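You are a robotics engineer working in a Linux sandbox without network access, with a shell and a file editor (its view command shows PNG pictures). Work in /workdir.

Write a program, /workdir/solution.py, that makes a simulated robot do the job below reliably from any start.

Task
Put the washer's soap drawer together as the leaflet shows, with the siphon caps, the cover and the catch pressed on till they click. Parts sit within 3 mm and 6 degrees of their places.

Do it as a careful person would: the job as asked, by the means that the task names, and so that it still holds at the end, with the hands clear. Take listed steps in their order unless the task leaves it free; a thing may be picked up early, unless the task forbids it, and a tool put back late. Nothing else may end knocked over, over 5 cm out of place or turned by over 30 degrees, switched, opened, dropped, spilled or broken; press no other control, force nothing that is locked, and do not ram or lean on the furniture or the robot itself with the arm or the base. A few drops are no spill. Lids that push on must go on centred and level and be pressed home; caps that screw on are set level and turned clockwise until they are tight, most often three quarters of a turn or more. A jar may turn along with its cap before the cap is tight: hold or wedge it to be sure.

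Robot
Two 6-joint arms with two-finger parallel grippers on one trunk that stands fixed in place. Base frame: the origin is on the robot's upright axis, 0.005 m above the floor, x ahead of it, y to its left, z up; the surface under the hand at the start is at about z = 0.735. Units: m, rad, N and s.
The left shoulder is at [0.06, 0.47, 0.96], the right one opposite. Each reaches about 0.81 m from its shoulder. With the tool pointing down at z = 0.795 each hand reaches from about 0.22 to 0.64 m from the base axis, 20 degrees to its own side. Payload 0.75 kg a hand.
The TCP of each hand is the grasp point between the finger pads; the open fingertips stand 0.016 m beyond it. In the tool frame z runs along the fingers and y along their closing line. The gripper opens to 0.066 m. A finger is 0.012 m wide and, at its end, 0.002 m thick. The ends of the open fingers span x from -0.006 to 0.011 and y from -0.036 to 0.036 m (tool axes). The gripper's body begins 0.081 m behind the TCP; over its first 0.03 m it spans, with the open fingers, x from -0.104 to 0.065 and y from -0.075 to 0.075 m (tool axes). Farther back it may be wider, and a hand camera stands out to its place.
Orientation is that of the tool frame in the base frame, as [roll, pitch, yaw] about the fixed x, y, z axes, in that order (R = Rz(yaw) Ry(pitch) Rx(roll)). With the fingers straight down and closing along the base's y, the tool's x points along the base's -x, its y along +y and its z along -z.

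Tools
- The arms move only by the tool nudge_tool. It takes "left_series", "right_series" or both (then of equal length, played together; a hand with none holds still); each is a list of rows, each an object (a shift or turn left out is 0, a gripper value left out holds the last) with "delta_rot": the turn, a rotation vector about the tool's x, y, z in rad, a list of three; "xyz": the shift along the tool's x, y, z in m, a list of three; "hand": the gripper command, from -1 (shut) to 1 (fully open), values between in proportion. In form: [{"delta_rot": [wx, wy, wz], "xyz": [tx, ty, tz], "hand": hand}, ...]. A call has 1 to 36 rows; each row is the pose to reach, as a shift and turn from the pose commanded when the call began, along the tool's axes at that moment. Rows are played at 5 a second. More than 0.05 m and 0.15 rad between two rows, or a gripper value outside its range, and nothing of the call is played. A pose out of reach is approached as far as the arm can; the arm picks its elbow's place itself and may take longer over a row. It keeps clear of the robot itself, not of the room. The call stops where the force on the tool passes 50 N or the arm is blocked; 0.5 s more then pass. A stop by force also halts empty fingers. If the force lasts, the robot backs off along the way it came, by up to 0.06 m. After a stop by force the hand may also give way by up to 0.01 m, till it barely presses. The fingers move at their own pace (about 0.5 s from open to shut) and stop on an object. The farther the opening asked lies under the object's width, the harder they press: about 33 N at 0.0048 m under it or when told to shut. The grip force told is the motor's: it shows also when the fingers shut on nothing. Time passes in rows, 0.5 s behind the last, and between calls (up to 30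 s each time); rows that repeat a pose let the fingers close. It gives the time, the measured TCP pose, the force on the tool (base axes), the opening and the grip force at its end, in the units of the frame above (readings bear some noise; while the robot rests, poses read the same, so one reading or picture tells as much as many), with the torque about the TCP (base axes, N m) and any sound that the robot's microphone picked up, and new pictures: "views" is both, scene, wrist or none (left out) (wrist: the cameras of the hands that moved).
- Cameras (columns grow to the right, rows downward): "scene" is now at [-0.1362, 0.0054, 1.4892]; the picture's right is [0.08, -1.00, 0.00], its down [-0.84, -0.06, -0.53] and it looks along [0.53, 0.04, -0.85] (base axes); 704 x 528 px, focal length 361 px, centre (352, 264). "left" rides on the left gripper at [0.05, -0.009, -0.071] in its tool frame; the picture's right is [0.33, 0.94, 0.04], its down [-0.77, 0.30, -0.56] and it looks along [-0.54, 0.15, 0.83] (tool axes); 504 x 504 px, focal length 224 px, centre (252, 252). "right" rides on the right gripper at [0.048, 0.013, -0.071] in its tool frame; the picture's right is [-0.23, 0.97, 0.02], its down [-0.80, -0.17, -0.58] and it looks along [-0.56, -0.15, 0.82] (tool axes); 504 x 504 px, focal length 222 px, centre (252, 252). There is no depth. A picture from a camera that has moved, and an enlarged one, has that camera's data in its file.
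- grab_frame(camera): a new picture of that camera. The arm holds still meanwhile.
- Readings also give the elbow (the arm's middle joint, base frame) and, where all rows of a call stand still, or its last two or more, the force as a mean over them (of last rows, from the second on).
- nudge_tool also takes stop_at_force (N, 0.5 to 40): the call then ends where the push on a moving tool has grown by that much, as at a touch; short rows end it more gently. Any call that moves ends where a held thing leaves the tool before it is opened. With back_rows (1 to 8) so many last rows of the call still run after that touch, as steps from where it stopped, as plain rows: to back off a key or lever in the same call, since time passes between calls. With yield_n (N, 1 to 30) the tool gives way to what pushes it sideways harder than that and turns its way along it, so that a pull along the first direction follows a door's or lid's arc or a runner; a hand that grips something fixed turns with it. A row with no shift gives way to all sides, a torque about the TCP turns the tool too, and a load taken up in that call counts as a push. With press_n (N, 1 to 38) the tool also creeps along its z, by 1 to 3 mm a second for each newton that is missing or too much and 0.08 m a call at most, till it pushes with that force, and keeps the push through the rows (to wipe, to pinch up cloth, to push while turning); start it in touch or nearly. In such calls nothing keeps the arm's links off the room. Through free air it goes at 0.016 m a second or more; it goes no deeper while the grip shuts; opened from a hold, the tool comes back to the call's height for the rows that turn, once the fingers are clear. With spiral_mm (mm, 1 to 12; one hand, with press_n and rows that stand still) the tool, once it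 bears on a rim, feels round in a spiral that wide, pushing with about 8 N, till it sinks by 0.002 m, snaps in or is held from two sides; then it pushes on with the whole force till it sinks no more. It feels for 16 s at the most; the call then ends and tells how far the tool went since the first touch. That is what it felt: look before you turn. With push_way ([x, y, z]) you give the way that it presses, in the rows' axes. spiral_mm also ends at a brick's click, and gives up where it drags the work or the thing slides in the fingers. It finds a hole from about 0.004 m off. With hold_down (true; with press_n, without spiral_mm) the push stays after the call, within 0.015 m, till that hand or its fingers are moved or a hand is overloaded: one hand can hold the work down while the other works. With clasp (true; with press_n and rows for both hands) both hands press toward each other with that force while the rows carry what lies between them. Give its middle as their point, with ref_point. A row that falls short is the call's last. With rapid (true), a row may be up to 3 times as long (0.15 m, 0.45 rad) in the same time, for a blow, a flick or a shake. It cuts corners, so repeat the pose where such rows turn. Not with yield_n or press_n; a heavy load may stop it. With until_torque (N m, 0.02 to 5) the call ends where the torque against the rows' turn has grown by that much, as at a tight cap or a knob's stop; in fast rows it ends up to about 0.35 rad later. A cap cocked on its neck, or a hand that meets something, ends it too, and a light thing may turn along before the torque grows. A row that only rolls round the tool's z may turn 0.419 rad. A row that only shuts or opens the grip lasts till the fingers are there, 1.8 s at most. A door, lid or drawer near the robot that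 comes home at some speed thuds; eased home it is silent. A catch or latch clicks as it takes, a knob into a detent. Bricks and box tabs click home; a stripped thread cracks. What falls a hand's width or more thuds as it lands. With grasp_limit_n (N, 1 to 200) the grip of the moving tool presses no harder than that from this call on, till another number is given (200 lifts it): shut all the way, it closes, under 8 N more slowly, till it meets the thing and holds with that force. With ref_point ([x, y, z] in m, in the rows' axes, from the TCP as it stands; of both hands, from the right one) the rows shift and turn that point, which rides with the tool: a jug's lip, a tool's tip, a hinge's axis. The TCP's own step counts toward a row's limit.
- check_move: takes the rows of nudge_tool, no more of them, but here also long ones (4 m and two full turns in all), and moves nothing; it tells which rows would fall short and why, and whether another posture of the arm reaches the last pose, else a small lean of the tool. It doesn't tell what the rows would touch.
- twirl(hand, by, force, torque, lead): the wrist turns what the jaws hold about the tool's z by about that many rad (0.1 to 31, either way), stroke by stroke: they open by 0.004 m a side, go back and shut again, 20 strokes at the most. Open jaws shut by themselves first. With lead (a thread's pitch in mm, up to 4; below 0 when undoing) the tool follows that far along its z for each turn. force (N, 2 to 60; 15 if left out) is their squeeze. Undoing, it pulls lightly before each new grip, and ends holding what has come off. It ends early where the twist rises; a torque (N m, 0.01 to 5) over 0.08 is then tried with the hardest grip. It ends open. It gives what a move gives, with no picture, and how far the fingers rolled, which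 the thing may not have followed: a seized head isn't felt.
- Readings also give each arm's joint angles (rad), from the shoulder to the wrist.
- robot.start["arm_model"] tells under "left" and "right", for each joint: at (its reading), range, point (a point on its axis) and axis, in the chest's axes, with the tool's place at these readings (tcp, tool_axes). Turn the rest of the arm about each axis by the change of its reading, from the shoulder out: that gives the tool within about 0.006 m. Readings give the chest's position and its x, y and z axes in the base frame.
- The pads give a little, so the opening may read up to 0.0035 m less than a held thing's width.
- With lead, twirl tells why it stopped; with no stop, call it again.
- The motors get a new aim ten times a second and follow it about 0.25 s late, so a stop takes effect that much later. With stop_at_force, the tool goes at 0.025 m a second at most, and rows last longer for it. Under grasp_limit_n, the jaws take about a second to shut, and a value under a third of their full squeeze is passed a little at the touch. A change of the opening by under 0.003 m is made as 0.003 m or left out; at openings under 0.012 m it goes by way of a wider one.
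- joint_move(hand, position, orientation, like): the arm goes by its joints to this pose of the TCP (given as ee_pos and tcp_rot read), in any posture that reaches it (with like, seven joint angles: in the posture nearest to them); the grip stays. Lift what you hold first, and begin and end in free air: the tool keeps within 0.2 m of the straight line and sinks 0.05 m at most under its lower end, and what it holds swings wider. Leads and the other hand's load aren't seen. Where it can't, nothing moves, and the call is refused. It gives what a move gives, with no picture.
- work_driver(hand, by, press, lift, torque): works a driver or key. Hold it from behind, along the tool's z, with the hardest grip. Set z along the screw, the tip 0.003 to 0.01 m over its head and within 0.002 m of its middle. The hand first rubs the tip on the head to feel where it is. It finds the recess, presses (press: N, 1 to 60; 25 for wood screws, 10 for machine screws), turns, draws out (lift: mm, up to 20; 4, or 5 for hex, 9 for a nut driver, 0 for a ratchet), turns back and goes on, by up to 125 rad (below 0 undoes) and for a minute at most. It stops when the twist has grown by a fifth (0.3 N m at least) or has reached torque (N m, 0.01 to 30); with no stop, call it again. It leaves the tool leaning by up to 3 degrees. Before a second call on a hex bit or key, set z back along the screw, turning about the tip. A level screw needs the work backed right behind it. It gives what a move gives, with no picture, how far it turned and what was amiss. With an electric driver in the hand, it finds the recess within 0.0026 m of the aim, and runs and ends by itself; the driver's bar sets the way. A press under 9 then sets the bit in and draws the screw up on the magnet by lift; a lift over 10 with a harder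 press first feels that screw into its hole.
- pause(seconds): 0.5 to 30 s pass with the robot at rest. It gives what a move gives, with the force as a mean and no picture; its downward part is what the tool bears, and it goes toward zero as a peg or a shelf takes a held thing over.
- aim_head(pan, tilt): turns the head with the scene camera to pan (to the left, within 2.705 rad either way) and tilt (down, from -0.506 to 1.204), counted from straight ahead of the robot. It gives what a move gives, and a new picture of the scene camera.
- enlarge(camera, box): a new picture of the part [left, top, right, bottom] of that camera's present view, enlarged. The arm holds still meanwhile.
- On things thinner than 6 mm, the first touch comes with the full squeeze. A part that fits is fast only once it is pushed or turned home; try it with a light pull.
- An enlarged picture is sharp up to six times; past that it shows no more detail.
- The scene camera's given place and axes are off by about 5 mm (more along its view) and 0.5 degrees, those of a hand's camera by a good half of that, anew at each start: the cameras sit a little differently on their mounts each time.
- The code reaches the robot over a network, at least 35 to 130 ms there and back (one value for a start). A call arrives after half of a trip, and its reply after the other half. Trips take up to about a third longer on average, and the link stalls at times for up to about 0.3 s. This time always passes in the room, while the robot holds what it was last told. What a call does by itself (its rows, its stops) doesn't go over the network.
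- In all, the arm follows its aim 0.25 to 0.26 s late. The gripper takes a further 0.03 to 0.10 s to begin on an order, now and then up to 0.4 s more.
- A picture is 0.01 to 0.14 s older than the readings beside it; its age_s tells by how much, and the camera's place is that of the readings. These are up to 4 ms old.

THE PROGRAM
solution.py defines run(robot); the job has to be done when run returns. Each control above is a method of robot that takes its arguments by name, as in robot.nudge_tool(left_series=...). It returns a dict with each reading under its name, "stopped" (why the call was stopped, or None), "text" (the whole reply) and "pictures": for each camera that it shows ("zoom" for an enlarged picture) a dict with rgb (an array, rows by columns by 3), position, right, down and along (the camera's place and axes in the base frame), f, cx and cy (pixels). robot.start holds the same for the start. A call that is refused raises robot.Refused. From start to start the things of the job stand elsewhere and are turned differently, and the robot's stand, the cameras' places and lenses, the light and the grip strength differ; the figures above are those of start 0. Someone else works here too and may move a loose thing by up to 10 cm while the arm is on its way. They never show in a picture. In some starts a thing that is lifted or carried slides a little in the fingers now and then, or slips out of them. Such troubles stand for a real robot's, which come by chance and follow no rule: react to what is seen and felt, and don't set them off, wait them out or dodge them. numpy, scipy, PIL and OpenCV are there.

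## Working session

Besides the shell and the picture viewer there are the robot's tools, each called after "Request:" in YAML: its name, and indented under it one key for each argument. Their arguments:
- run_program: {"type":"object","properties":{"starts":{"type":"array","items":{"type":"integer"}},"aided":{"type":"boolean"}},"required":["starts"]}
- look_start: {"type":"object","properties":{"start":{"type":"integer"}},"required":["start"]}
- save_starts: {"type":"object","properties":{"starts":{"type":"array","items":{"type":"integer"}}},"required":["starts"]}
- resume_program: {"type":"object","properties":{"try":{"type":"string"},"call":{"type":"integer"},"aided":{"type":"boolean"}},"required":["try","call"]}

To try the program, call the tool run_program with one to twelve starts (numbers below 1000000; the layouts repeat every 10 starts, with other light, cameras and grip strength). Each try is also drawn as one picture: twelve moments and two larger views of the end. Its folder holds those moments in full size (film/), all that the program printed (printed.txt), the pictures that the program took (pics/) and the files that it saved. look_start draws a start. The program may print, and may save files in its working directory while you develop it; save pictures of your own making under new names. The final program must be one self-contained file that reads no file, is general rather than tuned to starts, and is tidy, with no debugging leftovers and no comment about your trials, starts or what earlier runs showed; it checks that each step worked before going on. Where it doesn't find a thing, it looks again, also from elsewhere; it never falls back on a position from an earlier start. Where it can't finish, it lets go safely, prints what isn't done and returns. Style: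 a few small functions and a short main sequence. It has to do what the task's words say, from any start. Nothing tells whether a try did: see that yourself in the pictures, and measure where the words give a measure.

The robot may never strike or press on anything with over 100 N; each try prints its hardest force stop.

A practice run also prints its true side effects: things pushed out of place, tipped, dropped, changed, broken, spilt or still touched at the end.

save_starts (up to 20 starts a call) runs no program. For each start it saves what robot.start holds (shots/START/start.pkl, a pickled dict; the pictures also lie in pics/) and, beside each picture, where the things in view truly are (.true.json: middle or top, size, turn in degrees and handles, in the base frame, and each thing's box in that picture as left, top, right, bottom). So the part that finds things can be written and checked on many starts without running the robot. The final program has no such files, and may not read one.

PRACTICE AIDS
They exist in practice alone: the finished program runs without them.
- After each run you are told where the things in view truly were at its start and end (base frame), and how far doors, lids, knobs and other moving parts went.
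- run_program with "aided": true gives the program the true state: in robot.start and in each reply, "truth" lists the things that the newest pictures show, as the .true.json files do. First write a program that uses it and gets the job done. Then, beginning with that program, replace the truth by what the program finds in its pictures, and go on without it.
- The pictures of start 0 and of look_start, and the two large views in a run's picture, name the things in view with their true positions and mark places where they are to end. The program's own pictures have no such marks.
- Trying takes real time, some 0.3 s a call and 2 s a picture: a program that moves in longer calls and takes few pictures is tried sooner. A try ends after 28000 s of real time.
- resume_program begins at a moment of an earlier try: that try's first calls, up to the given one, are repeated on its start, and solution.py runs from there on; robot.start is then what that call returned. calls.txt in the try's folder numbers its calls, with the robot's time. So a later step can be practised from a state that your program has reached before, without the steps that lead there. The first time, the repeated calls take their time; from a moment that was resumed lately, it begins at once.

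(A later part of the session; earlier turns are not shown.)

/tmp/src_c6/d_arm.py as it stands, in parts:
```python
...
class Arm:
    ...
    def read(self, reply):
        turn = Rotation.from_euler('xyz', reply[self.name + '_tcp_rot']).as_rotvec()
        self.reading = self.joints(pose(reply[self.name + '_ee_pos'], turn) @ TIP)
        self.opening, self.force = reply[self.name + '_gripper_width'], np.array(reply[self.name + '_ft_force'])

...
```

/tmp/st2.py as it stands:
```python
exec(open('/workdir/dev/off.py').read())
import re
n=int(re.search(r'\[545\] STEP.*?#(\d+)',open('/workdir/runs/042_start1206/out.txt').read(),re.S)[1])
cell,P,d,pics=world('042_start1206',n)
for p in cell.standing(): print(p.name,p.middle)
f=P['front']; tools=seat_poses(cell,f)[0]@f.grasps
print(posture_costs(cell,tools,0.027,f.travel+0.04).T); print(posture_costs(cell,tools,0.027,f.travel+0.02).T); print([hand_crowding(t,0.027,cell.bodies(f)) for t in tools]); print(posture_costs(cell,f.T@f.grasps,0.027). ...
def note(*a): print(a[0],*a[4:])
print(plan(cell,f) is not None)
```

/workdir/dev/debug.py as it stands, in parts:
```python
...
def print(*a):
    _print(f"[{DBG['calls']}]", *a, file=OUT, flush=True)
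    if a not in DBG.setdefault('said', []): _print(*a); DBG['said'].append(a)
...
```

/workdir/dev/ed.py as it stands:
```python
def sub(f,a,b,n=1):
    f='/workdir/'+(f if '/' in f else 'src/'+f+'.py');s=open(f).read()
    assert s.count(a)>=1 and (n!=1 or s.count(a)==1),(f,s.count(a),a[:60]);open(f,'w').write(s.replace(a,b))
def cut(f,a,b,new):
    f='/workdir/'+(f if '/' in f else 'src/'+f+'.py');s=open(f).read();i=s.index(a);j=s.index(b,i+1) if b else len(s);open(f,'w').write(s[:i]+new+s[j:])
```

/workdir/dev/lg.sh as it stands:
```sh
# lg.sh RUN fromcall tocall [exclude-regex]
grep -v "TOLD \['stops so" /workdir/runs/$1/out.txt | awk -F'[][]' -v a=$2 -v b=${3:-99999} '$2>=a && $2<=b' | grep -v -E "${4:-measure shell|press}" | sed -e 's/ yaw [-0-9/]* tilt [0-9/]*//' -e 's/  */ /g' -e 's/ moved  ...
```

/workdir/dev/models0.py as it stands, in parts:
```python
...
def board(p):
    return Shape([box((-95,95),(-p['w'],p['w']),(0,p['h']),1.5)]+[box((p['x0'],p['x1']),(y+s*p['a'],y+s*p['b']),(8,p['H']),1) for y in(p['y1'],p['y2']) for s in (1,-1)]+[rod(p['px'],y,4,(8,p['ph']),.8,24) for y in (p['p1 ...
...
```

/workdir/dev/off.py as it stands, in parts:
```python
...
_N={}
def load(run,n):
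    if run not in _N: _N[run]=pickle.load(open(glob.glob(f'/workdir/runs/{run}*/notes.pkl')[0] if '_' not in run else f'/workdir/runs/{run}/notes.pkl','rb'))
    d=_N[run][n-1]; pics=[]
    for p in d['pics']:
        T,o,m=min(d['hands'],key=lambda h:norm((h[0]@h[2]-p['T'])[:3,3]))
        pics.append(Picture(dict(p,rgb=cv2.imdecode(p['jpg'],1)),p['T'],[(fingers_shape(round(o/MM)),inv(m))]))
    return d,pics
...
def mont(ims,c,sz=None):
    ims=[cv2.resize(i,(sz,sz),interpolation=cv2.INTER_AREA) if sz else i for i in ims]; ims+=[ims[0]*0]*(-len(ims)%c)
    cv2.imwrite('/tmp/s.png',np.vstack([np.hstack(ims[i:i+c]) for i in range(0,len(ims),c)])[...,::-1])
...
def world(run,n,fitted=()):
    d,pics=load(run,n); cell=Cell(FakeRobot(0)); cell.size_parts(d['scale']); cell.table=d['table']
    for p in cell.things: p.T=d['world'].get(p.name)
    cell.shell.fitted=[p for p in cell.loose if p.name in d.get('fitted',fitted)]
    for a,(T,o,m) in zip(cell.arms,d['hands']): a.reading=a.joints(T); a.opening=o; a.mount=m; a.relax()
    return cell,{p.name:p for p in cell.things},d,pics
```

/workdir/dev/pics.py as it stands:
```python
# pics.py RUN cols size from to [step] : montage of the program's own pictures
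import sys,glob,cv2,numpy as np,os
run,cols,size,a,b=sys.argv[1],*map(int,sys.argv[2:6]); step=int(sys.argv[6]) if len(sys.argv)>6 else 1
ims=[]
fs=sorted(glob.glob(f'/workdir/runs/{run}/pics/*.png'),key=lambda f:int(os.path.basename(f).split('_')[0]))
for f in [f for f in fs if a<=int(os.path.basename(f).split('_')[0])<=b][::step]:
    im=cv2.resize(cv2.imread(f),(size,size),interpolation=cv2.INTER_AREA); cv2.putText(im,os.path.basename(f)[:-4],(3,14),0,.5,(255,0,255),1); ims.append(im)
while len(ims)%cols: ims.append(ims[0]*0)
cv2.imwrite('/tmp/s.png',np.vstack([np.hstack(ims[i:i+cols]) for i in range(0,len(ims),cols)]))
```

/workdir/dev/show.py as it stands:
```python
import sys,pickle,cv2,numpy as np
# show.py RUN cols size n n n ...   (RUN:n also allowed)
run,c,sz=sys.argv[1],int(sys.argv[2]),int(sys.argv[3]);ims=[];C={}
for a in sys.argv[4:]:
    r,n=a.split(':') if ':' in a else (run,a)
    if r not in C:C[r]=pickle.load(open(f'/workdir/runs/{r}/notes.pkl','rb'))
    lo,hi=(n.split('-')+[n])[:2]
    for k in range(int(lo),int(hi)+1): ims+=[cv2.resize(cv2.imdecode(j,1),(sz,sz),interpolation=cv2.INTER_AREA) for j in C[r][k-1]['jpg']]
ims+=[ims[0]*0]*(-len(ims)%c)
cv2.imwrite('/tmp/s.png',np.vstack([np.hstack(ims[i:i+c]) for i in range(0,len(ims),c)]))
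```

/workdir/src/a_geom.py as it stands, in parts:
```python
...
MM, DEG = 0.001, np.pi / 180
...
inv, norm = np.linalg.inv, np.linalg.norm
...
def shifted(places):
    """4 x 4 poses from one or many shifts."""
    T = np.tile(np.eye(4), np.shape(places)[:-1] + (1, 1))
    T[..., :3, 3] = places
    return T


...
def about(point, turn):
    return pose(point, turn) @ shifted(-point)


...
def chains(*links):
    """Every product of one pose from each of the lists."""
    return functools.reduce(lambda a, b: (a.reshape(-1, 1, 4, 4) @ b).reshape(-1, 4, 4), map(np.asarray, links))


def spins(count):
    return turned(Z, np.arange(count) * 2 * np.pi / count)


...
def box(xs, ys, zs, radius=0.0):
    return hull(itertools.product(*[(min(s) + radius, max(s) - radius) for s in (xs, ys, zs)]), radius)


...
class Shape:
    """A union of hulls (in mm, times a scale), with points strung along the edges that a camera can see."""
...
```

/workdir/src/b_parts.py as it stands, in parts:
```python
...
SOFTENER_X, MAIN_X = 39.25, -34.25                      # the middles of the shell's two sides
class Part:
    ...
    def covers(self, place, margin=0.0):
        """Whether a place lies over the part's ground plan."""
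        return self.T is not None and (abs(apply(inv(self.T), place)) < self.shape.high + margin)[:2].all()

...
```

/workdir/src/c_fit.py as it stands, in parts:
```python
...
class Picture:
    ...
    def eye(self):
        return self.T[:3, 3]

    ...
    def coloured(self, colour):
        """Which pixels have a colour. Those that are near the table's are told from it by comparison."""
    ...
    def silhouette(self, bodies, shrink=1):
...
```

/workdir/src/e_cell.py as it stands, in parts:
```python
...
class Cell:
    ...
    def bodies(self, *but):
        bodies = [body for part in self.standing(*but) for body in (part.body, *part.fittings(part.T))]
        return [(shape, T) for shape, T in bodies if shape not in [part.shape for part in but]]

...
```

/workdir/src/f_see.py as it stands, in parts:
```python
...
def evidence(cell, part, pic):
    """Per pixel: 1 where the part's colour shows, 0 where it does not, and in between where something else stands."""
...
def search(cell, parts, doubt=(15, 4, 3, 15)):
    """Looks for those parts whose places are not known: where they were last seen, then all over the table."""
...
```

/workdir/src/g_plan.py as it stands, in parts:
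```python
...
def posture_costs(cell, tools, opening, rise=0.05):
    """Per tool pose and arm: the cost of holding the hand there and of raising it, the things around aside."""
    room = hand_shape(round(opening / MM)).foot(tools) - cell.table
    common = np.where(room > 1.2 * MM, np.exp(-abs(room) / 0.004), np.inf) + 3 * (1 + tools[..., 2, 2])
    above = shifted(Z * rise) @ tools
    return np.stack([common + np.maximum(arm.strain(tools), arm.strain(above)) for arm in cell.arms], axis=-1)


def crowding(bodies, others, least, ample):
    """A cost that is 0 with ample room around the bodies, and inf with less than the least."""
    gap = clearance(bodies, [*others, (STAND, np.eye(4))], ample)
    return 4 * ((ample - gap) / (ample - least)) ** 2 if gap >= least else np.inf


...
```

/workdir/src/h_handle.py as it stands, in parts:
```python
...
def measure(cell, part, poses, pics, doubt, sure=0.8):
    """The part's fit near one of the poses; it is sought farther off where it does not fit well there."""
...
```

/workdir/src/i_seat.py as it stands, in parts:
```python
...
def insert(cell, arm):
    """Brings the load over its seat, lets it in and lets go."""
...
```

```bash
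cd /workdir && python3 dev/show.py 042_start1201 5 280 26 123-131; cat >> /tmp/st2.py <<'E'
for x in np.arange(0.24,0.62,0.04):
    row=''
    for y in np.arange(0.3,-0.31,-0.04):
        pl=chains([shifted([x,y,cell.table])],spins(12),f.lays)
        c=posture_costs(cell,pl[:,None]@f.grasps,0.027).min(axis=1).sum(axis=1)
        cr=np.array([crowding([(f.shape,p)],cell.bodies(f),0.012,0.025) if np.isfinite(k) else np.inf for p,k in zip(pl,c)])
        row+='  . ' if np.isinf(c.min()) else '  x ' if np.isinf((c+cr).min()) else f'{(c+cr).min():3.0f} '
    print(round(x,2),row)
E
python3 /tmp/st2.py | tail -10
```

```text
0.24   .   .   3   2   1   x   x   x   x   x   x   x   6   3   .   . 
0.28   .   .   4   3   1   3   x   x   x   x   x   x   3   4   .   . 
0.32   .   .   5   3   2   6   x   x   x   x   x   x   4   5   .   . 
0.36   .   .   .   3   3   7   x   x   x   x   x   x   x   .   .   . 
0.4   .   .   .   4   3   x   x   x   x   x   x   x   x   .   .   . 
0.44   .   .   .   .   3   5   x   x   x   x   x   x   .   .   .   . 
0.48   .   .   .   .   5   3   6   x   x   x   x   x   .   .   .   . 
0.52   .   .   .   .   .   6   6   6   6   7   x   .   .   .   .   . 
0.56   .   .   .   .   .   .   .   .   .   .   .   .   .   .   .   . 
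0.6   .   .   .   .   .   .   .   .   .   .   .   .   .   .   .   . 
```

View /tmp/s.png

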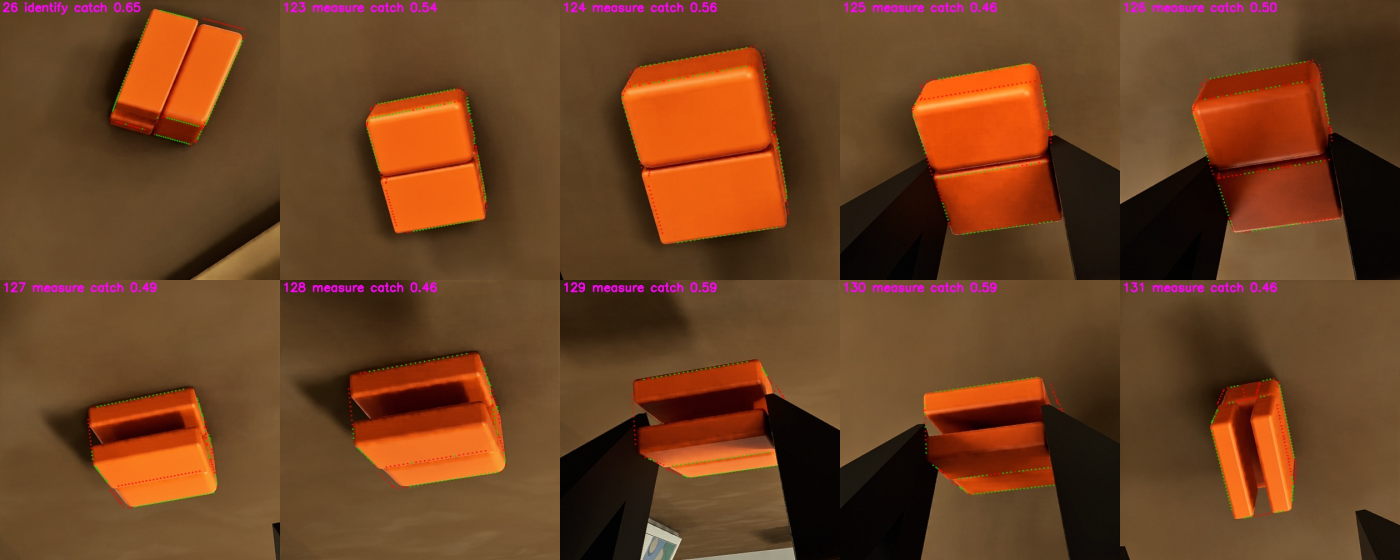

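```bash
cd /workdir && python3 - <<'E'
import sys; sys.path.insert(0,'/workdir/dev')
from ed import sub, cut
sub('b_parts', """(MAIN_X, 108.5, 46), 16, 7.5, True)
""", """(MAIN_X, 108.5, 46), 16, 7.5, True,
                likenesses=[about(Z * 14 * scale * MM, Y * quarter * np.pi / 2) for quarter in range(4)])
""")
E
cat > dev/liketest.py <<'E'
exec(open('/workdir/dev/off.py').read())
import re,time
from multiprocessing import Pool
name=sys.argv[1]
def go(run):
    L=open(f'/workdir/runs/{run}/out.txt').read().split('\n'); out=[]
    for i,l in enumerate(L):
        if f'at grasp {name}' in l:
            for k in (2,1):
                m=re.search(r'#(\d+) measure',L[i-k])
                if not m: continue
                cell,P,d,pics=world(run,int(m[1])); p=P[name]; t=time.time()
                like=p.likenesses if name=='catch' else [np.eye(4),about(p.shape.middle,X*np.pi)]
                out.append((run,int(m[1]),[round(float(measure(cell,p,[d['T']@W],pics,(6,4,3,6) if k==2 else (2,2,2,2)).score),2) for W in like],time.time()-t))
    _N.clear(); return out
runs=[r.split('/')[-1] for a in sys.argv[2:] for r in sorted(glob.glob(f'/workdir/runs/{a}*'))]
R=sum(Pool(2).map(go,runs),[]); R.sort(key=lambda r:r[2][0]-max(r[2][1:]))
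print(len(R),'mean time',np.mean([r[3] for r in R]),'wrong max',np.percentile([max(r[2][1:]) for r in R],[50,90]))
for r in R[:14]: print(r[:3])
E
OMP_NUM_THREADS=1 timeout 570 python3 dev/liketest.py catch 042 040_start7[0-5]
```

```text
54 mean time 1.9575128378691498 wrong max [0.54 0.76]
('042_start1201', 128, [0.46, 0.4, 0.79, 0.38])
('042_start1201', 127, [0.5, 0.44, 0.83, 0.34])
('042_start1201', 131, [0.44, 0.25, 0.76, 0.22])
('042_start1201', 124, [0.55, 0.46, 0.78, 0.32])
('042_start1201', 132, [0.47, 0.31, 0.69, 0.34])
('042_start1201', 123, [0.52, 0.24, 0.73, 0.35])
('040_start74', 122, [0.7, 0.54, 0.69, 0.49])
('042_start1206', 124, [0.76, 0.4, 0.73, 0.5])
('040_start73', 133, [0.79, 0.74, 0.63, 0.65])
('042_start1206', 128, [0.75, 0.63, 0.55, 0.68])
('040_start74', 121, [0.75, 0.43, 0.68, 0.41])
('042_start1203', 132, [0.83, 0.63, 0.62, 0.75])
('042_start1203', 133, [0.74, 0.54, 0.64, 0.59])
('040_start73', 137, [0.88, 0.65, 0.61, 0.78])
```

```bash
cd /workdir && OMP_NUM_THREADS=1 timeout 570 python3 dev/liketest.py "rear cap" 042 040_start7[0-3] | head -5; W=150 sh dev/lg.sh 040_start70 451 500 "press|steer|at grasp|closed|station"
```

```text
24 mean time 0.8975736995538076 wrong max [0.41 0.53]
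('042_start1206', 35, [0.85, 0.68])
('042_start1206', 34, [0.83, 0.56])
('040_start72', 33, [0.86, 0.54])
('042_start1207', 39, [0.85, 0.52])
[451] #143 measure shell 0.85/532 err[-1 4 0]
[451] #144 measure catch 0.70/120 err[1 3 -1]
[451] sight catch right [0.1 0. 0.2 0.1 -0.2 -0.6] [-1.5 -0.2 0.1] TRUE [0.3 -1.7 -0.8]
[451] STEP front
[451] fetch front right 3 8.54e-07 0.166 [0.87 -8.64 67.57] 17.3
[455] #145 measure front 0.28/229 err[-237 -971 3]
[455] #146 measure front 0.54/148 err[-178 -960 -2]
[455] Setback: the front does not lie as planned.
[455] STEP front
[455] fetch front right 8 0.000129 0.332 [-0.23 -8.64 67.44] 17.3
[458] #147 measure front 0.51/193 err[-186 -960 3]
[458] #148 measure front 0.45/230 err[-176 -956 19]
[458] Setback: the front does not lie as planned.
[458] STEP front
[458] fetch front right 6 0.000129 0.235 [-0.12 -8.64 67.38] 17.3
[461] #149 measure front 0.50/188 err[-187 -958 22]
[461] #150 measure front 0.49/222 err[-187 -959 18]
[463] #151 measure front 0.45/175 err[-190 -957 24]
[463] #152 measure front 0.52/187 err[-207 -958 33]
[463] Setback: the front does not lie as planned.
[463] STEP front
[463] fetch front right 7 0.000183 0.291 [-0.21 -8.64 67.38] 17.3
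[466] #153 measure front 0.49/200 err[-166 -952 24]
[466] #154 measure front 0.47/169 err[-221 -957 33]
[466] Setback: the front does not lie as planned.
[466] STEP front
[466] fetch front right 9 0.000183 0.0896 [-0.58 -8.64 67.27] 17.3
[469] #155 measure front 0.48/207 err[-167 -948 35]
[469] #156 measure front 0.46/165 err[-169 -948 34]
[471] #157 measure front 0.11/187 err[-167 -946 34]
[471] #158 measure front 0.14/165 err[-168 -943 34]
[471] Setback: the front is not where it was.
[471] STEP front
[475] #159 identify front 0.35/204 err[225 -965 0] 0.347 
[476] #160 identify front 0.32/217 err[115 -984 0] 0.323 
[477] #161 identify front 0.40/213 err[105 -943 -1] 0.4 
[481] #162 identify front 0.26/182 err[235 -993 -1] 0.258 
[481] #163 identify front 0.51/154 err[185 -956 22] 0.454 anyhow
[485] #164 identify front 0.51/130 err[309 -908 2] 0.487 
[485] #165 identify front 0.41/116 err[222 -897 69] 0.325 anyhow
[485] fetch front right 2865 0.000129 1.64 [79.86 -4.8 55.29] 25
[489] #166 measure front 0.20/152 err[310 -910 1]
[489] #167 measure front 0.20/126 err[309 -909 1]
[489] Setback: the front is not where it was.
[490] STEP front
[494] #168 identify front 0.32/178 err[290 -990 -4] 0.324 
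[495] #169 identify front 0.30/113 err[242 504 -2] 0.275 
[499] #170 identify front 0.30/158 err[290 -994 -2] 0.301 
[499] #171 identify front 0.38/167 err[304 -990 3] 0.33 anyhow
```

```bash
cd /workdir && grep -E "identify front [0-9]" runs/040_start70/out.txt | head -3 | cut -c1-110; python3 dev/show.py 040_start70 5 280 $(grep -E "identify front [0-9]" runs/040_start70/out.txt | head -1 | sed -E 's/.*#([0-9]+) .*/\1/') 146 152 161 164
```

```text
[49] #20 identify front 0.74/101 err[-239 -981   -5] yaw -174/-178 tilt 9/0 0.624 
[475] #159 identify front 0.35/204 err[ 225 -965    0] yaw -161/-178 tilt 2/0 0.347 
[476] #160 identify front 0.32/217 err[ 115 -984    0] yaw 168/-178 tilt 1/0 0.323 
```

View /tmp/s.png

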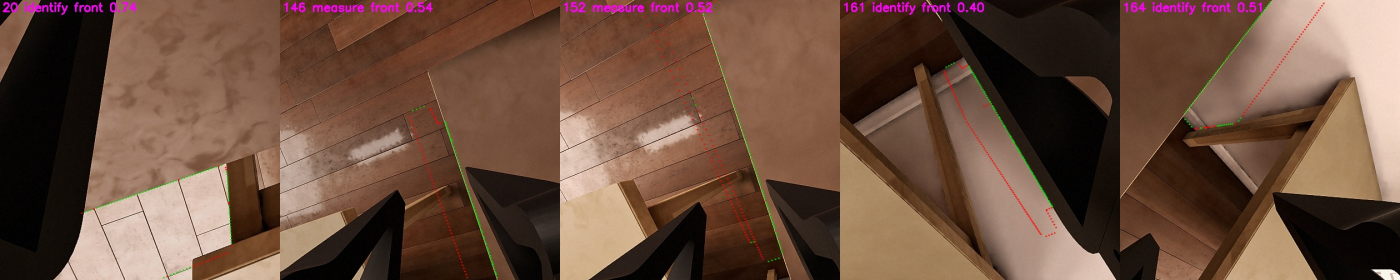

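```bash
cd /workdir && cat > dev/scores.py <<'E'
import sys,re,glob,collections,numpy as np
S=collections.defaultdict(list)
for d in sum([sorted(glob.glob(f'/workdir/runs/{a}*')) for a in sys.argv[1:]],[]):
    L=open(d+'/out.txt').read().split('\n'); best={}; held=False
    for l in L:
        if ' closed ' in l: held=True
        if 'STEP' in l: held=False; planned=False
        if ' plan ' in l or ' fetch ' in l: planned=True
        m=re.match(r'\[(\d+)\] #(\d+) (identify|measure) (.+?) ([-\d.]+)/(\d+) err\[(.*?)\] yaw \S+ tilt \S+ (\S+)',l)
        if not m: continue
        e=np.linalg.norm(np.array(m[7].split(),float)); name=m[4].split()[-1]; s=float(m[8] if m[3]=='identify' else m[5])
        if m[3]=='measure' and (name!='shell' and (held or not planned)): continue
        k=(m[1],m[3],name); best[k]=max(best.get(k,(-9,)),(s,e,d[-12:]+'#'+m[2]))
    for (c,w,n),(s,e,t) in best.items(): S[w,n,e<(30 if n=='shell' and w=='identify' else 14)].append((s,t))
for k in sorted(S):
    v=sorted(S[k]); print(*k,len(v),[s for s,t in (v[:9] if k[2] else v[::-1][:9])], np.median([s for s,t in v]).round(2), (v[0] if k[2] else v[-1])[1])
E
python3 dev/scores.py 038 039 040 042; python3 dev/pics.py 041_start1207 9 150 74 102
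```

```text
identify board False 29 [0.428, 0.413, 0.374, 0.35, 0.344, 0.34, 0.328, 0.324, 0.306] 0.26 /038_start57#19
identify board True 39 [0.343, 0.547, 0.551, 0.595, 0.614, 0.627, 0.642, 0.684, 0.688] 0.77 /038_start59#22
identify cap False 23 [0.372, 0.329, 0.311, 0.296, 0.292, 0.289, 0.273, 0.267, 0.261] 0.24 /040_start73#25
identify cap True 83 [0.206, 0.351, 0.474, 0.513, 0.544, 0.545, 0.546, 0.554, 0.557] 0.78 /040_start79#27
identify catch False 11 [0.625, 0.469, 0.456, 0.432, 0.396, 0.36, 0.349, 0.321, 0.229] 0.36 /038_start59#40
identify catch True 102 [0.207, 0.217, 0.22, 0.231, 0.235, 0.246, 0.254, 0.258, 0.259] 0.57 /039_start62#30
identify comb False 83 [0.559, 0.491, 0.481, 0.475, 0.467, 0.441, 0.437, 0.43, 0.4] 0.18 /039_start69#26
identify comb True 54 [0.176, 0.291, 0.357, 0.373, 0.4, 0.41, 0.412, 0.46, 0.491] 0.64 /039_start55#43
identify cover False 5 [0.36, 0.342, 0.267, 0.223, 0.163] 0.27 42_start1203#24
identify cover True 44 [0.164, 0.211, 0.436, 0.465, 0.533, 0.583, 0.603, 0.625, 0.633] 0.8 039_start178#22
identify front False 125 [0.833, 0.815, 0.771, 0.659, 0.624, 0.528, 0.508, 0.507, 0.505] 0.29 42_start1203#38
identify front True 40 [0.217, 0.235, 0.291, 0.377, 0.419, 0.456, 0.465, 0.508, 0.637] 0.77 /038_start55#28
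identify gate False 5 [0.73, 0.725, 0.467, 0.354, 0.266] 0.47 /040_start79#23
identify gate True 39 [0.287, 0.542, 0.549, 0.556, 0.569, 0.604, 0.608, 0.634, 0.649] 0.7 /039_start65#30
identify shell False 27 [0.886, 0.736, 0.701, 0.663, 0.631, 0.566, 0.438, 0.436, 0.42] 0.28 /040_start70#1
identify shell True 38 [0.417, 0.565, 0.579, 0.586, 0.593, 0.609, 0.665, 0.678, 0.704] 0.78 /039_start62#1
measure cap False 2 [0.88, 0.85] 0.86 /040_start73#66
measure cap True 247 [0.63, 0.65, 0.69, 0.69, 0.71, 0.71, 0.72, 0.73, 0.74] 0.83 /040_start78#49
measure catch False 1 [0.0] 0.0 42_start1207#130
measure catch True 208 [0.36, 0.38, 0.43, 0.44, 0.46, 0.46, 0.46, 0.47, 0.47] 0.8 038_start178#162
measure comb True 69 [0.56, 0.57, 0.59, 0.59, 0.6, 0.61, 0.61, 0.62, 0.63] 0.71 /040_start78#123
measure cover False 1 [0.05] 0.05 /039_start69#74
measure cover True 73 [0.81, 0.83, 0.83, 0.84, 0.84, 0.84, 0.84, 0.84, 0.85] 0.88 42_start1206#77
measure front False 18 [0.59, 0.56, 0.55, 0.54, 0.54, 0.53, 0.53, 0.53, 0.52] 0.52 038_start120#141
measure front True 130 [0.5, 0.51, 0.63, 0.69, 0.73, 0.73, 0.74, 0.75, 0.75] 0.84 /039_start62#160
measure gate True 70 [0.49, 0.59, 0.59, 0.6, 0.6, 0.61, 0.62, 0.62, 0.64] 0.8 /040_start71#129
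measure shell False 1 [0.18] 0.18 42_start1206#29
measure shell True 1709 [0.31, 0.59, 0.6, 0.61, 0.62, 0.63, 0.63, 0.64, 0.64] 0.82 /040_start73#63
```

View /tmp/s.png

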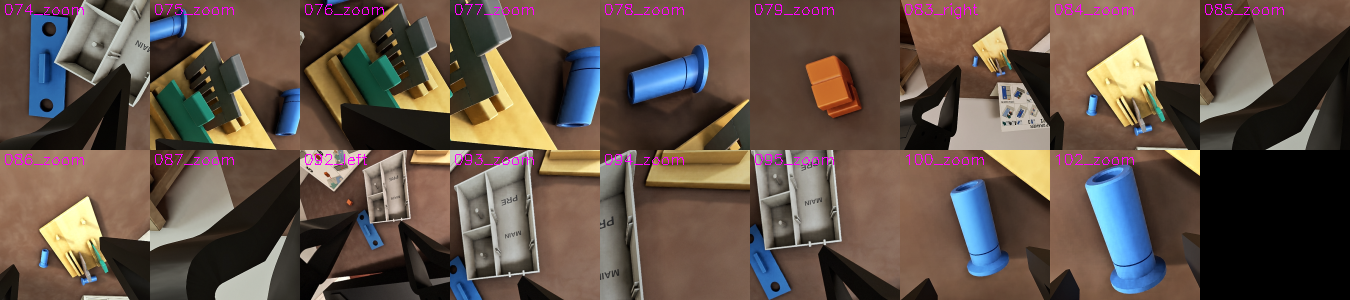

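```bash
cd /workdir; grep -E "identify (comb|board|gate)" runs/042_start1203/out.txt | sed -e 's/  */ /g' | cut -c1-100 | head -30; grep -c . runs/042_start1203/out.txt
```

```text
[48] #20 identify board 0.77/394 err[-6 -5 -1] yaw -85/-84 tilt 0/0 0.77 
[54] #26 identify comb 0.18/472 err[ 1 15 -39] yaw -85/96 tilt 91/0 0.161 
[55] #27 identify comb 0.38/163 err[-30 -88 0] yaw -85/96 tilt 1/0 0.175 
[57] #28 identify gate 0.82/172 err[-6 -5 -2] yaw -72/109 tilt 0/0 0.781 
[78] #36 identify comb 0.46/245 err[ 92 -50 -3] yaw -85/96 tilt 4/0 0.126 
[80] #37 identify comb 0.67/364 err[-7 -7 -1] yaw 95/96 tilt 0/0 0.603 
[101] #39 identify comb 0.21/609 err[ 9 -108 -33] yaw -174/96 tilt 89/0 0.207 
[102] #40 identify comb 0.27/407 err[ -1 -4 -34] yaw -173/96 tilt 88/0 0.233 
[103] #41 identify comb 0.18/204 err[ 42 -495 -48] yaw 177/96 tilt 88/0 0.0845 
[112] #42 identify comb 0.21/143 err[43 2 5] yaw 121/96 tilt 3/0 0.127 
[113] #43 identify comb 0.28/110 err[38 23 -4] yaw 116/96 tilt 8/0 0.046 
[114] #44 identify comb 0.29/107 err[47 -2 -8] yaw -57/96 tilt 1/0 0.121 
[117] #45 identify comb 0.37/182 err[-36 -9 1] yaw 95/96 tilt 3/0 0.375 
[125] #46 identify comb 0.26/175 err[ 51 -110 -33] yaw 96/96 tilt 91/0 0.12 
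[126] #47 identify comb 0.17/425 err[ 154 -546 -16] yaw -94/96 tilt 3/0 0.174 
[130] #48 identify comb 0.21/660 err[ 124 -567 -48] yaw -6/96 tilt 87/0 0.208 
[137] #49 identify comb 0.35/282 err[ 376 -563 -8] yaw -44/96 tilt 3/0 0.0666 
[138] #50 identify comb 0.38/236 err[ 339 -527 -7] yaw 136/96 tilt 3/0 0.312 
[142] #51 identify comb 0.26/414 err[ -1 16 -33] yaw -174/96 tilt 90/0 0.237 
[163] #52 identify comb 0.17/493 err[ 8 -13 1] yaw 92/96 tilt 1/0 0.164 
[164] #53 identify comb 0.72/401 err[-5 -5 -4] yaw 95/96 tilt 0/0 0.64 
331
```

```bash
cd /workdir && cat > /tmp/cb.py <<'E'
exec(open('/workdir/dev/off.py').read())
a=[];b=[]
for n in (26,37,39,40,45,51,52):
    cell,P,d,pics=world('042_start1203',n); pic=pics[0]
    a.append(cv2.imdecode(d['jpg'][0],1)[...,::-1]); b.append(np.uint8(np.dstack([evidence(cell,P['comb'],pic)]*3)*255))
mont(a+b,7,210)
E
python3 /tmp/cb.py; cat dev/coltest.py | head -40
```

```text
exec(open('/workdir/dev/off.py').read())
import json
NM={'soap drawer shell':'shell','softener cover':'cover','liquid gate':'gate','powder comb':'comb','drawer front':'front','drawer catch':'catch','slotted board':'board'}
R=collections.defaultdict(list); PP={}; FP=collections.defaultdict(list)
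for s in range(100,180):
    st=pickle.load(open(f'shots/{s}/start.pkl','rb')); cell=Cell(FakeRobot(s))
    for arm in cell.arms:
        tr=json.load(open(f'shots/{s}/pics/000_{arm.name}.true.json'))['things']; pic=arm.lens()
        sc=[t for t in json.load(open(f'shots/{s}/pics/000_scene.true.json'))['things'] if 'shell' in t['name']][0]['size'][1]/.223
        P=PP.get(sc) or PP.setdefault(sc,parts(sc)); hsv=cv2.cvtColor(pic.smooth/256,cv2.COLOR_RGB2HSV); fing=cv2.dilate(pic.silhouette(pic.fingers),np.ones((15,15)))
        g=pic.on_level(np.stack(np.meshgrid(np.arange(504),np.arange(504)),-1),.74); free=(fing==0)&(g[...,0]>.25)&(g[...,0]<.62)&(abs(g[...,1])<.45)
        for t in tr:
            if 'box' in t: b=np.clip(np.array(t['box'])+[-4,-4,4,4],0,504); free[b[1]:b[3],b[0]:b[2]]=False
        for c in ('wood','grey','white','orange'): FP[c].append((pic.coloured(c)[free].mean(),s))
        for t in tr:
            if t['name'] not in NM or 'box' not in t: continue
            p=P[NM[t['name']]]; b=np.array(t['box'])
            if b.min()<3 or b.max()>500: continue
            T=turned(Z,t['yaw']*DEG)@p.rests[0]; T=shifted(t['centre']-apply(T,p.shape.middle))@T
            u=pic.project(apply(T,p.shape.corners)); d=(b[:2]+b[2:])/2-(u.min(0)+u.max(0))/2
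            c0=pic.centre.copy(); col=pic.coloured(p.colour); best=None
            for e in itertools.product((-3,0,3),repeat=2):
                pic.centre=c0+d+e; m0=cv2.erode(pic.silhouette([(p.shape,T)]),np.ones((3,3)))>0; m=m0&(fing==0); pic.centre=c0
                if m.sum()>60 and m.sum()>.7*m0.sum():
                    r=[col[m].mean(),*np.median(hsv[m],axis=0),s,arm.side,m.sum(),*b]
                    best=r if best is None or r[0]>best[0] else best
            if best: R[p.name].append(best)
ims=[]
for c,v in FP.items(): print('FP',c,np.percentile(np.array(v)[:,0],[50,90,97,100]).round(3).tolist(),max(v)[1])
for k,v in R.items():
    v=np.array(v); v=v[v[:,0].argsort()]; print(k,len(v),v[:8,0],v[:4,4])
    for r in v[:4]:
        pic=Cell(FakeRobot(int(r[4]))).arms[int(r[5]>0)].lens(); x,y=(r[7:9]+r[9:])/2; h=int(max(r[9:]-r[7:9])*1.3)
        ims+=[cv2.getRectSubPix(i,(h,h),(x,y)) for i in (pic.rgb,np.dstack([pic.coloured(PP[sc][k].colour)*255]*3).astype(np.uint8))]
mont(ims,8,140)
```

View /tmp/s.png

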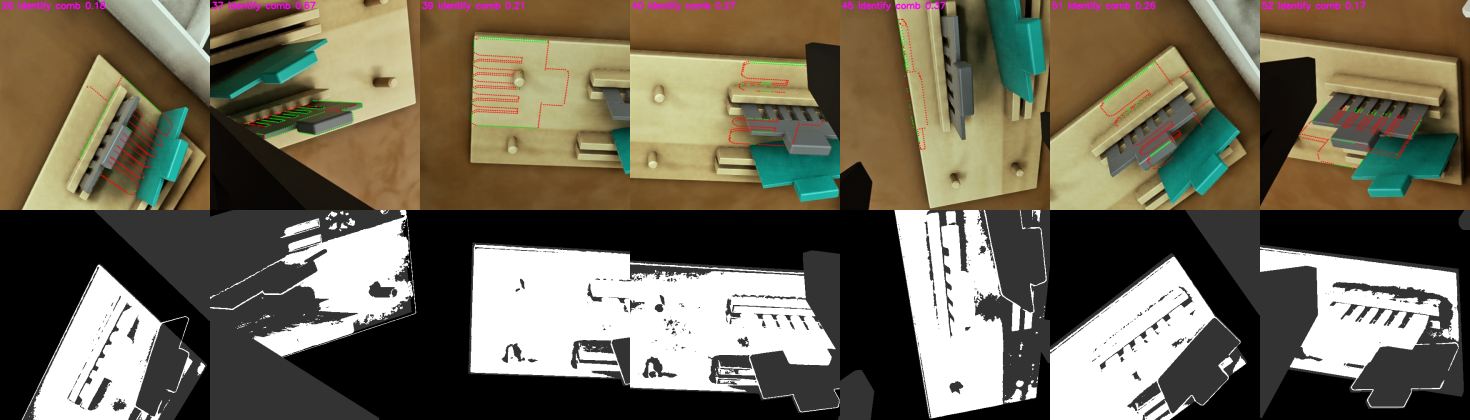

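```bash
cd /workdir && cat > dev/greydata.py <<'E'
exec(open('/workdir/dev/off.py').read())
import re
out=[]
for run in [r.split('/')[-1] for a in ('033','038','039','040','042') for r in sorted(glob.glob(f'/workdir/runs/{a}*'))]:
    txt=open(f'/workdir/runs/{run}/out.txt').read()
    ms=re.findall(r'#(\d+) identify comb (0\.[5-9]\d)/\d+ err\[(.*?)\]',txt)+re.findall(r'#(\d+) measure comb (0\.[5-9]\d)/\d+ err\[(.*?)\]',txt)[:1]
    for n,s,e in ms:
        if norm(np.array(e.split(),float))>14: continue
        cell,P,d,pics=world(run,int(n)); pic=pics[0]
        if cell.board.T is None or not cell.board.covers(d['T'][:3,3]): continue
        out.append((run,int(n),d))
    _N.clear()
pickle.dump(out,open('/tmp/grey.pkl','wb')); print(len(out))
E
python3 dev/greydata.py; cat > dev/greytest.py <<'E'
exec(open('/workdir/dev/off.py').read())
R=collections.defaultdict(list)
for run,n,d in pickle.load(open('/tmp/grey.pkl','rb')):
    _N[run]={n-1:d}; cell,P,d,pics=world(run,n); pic=pics[0]; k=np.ones((5,5))
    hide=cv2.dilate(pic.silhouette(pic.fingers+cell.bodies(cell.board,P['comb'],cell.leaflet)),np.ones((15,15)))|pic.coloured('teal')|pic.coloured('blue')
    c=pic.silhouette([(P['comb'].shape,d['T'])]); top=pic.silhouette([(Shape([box((-37,37),(-1.5,1.5),(36,54)),box((-14,14),(-4,4),(54,72))],9,d['scale']),d['T'])])
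    cm=(cv2.erode(top,k)>0)&(hide==0); bm=(cv2.erode(pic.silhouette([cell.board.body]),np.ones((15,15)))>0)&(hide==0)&(cv2.dilate(c,k)==0)
    if cm.sum()<100 or bm.sum()<100: continue
    hsv=cv2.cvtColor(pic.smooth/256,cv2.COLOR_RGB2HSV); h,s,v=hsv.transpose(2,0,1); g=pic.coloured('grey')
    V={'now':g,'nowood':g&~pic.coloured('wood')}
    for h0 in (35,50):
        w=s*np.cos((h-h0)*DEG); warm=w[(w>.14)&(v>.2)]
        for f in (.55,.64,.7): V[h0,f]=g&(w<max(.15,f*np.percentile(warm,85)))
    for key,m in V.items(): R[key].append((m[cm].mean(),m[bm].mean()))
for k,v in R.items():
    v=np.array(v); print(k,len(v),'comb',np.sort(v[:,0])[:6],'board',np.sort(v[:,1])[::-1][:6],'diff',np.sort(v[:,0]-v[:,1])[:6],(v[:,0]-v[:,1]).mean().round(3))
E
python3 dev/greytest.py
```

```text
94
now 94 comb [0.78 0.79 0.82 0.82 0.84 0.86] board [0.78 0.46 0.31 0.3  0.3  0.26] diff [0.22 0.41 0.69 0.7  0.7  0.74] 0.909
nowood 94 comb [0.63 0.66 0.7  0.76 0.77 0.78] board [0.02 0.02 0.02 0.02 0.02 0.01] diff [0.62 0.66 0.7  0.75 0.77 0.78] 0.938
(35, 0.55) 94 comb [0.59 0.63 0.67 0.69 0.75 0.8 ] board [0.38 0.31 0.12 0.05 0.04 0.03] diff [0.25 0.59 0.67 0.69 0.69 0.75] 0.942
(35, 0.64) 94 comb [0.77 0.79 0.81 0.82 0.82 0.84] board [0.67 0.44 0.3  0.27 0.26 0.23] diff [0.33 0.38 0.7  0.73 0.74 0.77] 0.922
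(35, 0.7) 94 comb [0.78 0.79 0.82 0.82 0.84 0.86] board [0.78 0.46 0.31 0.3  0.3  0.26] diff [0.22 0.41 0.69 0.7  0.7  0.74] 0.909
(50, 0.55) 94 comb [0.57 0.59 0.71 0.75 0.76 0.76] board [0.27 0.25 0.14 0.04 0.02 0.02] diff [0.3  0.59 0.71 0.75 0.75 0.75] 0.945
(50, 0.64) 94 comb [0.72 0.77 0.79 0.82 0.82 0.84] board [0.5  0.42 0.3  0.26 0.23 0.23] diff [0.3  0.5  0.7  0.74 0.77 0.77] 0.931
(50, 0.7) 94 comb [0.78 0.79 0.82 0.82 0.84 0.85] board [0.76 0.44 0.31 0.3  0.3  0.26] diff [0.24 0.41 0.69 0.7  0.7  0.74] 0.913
```

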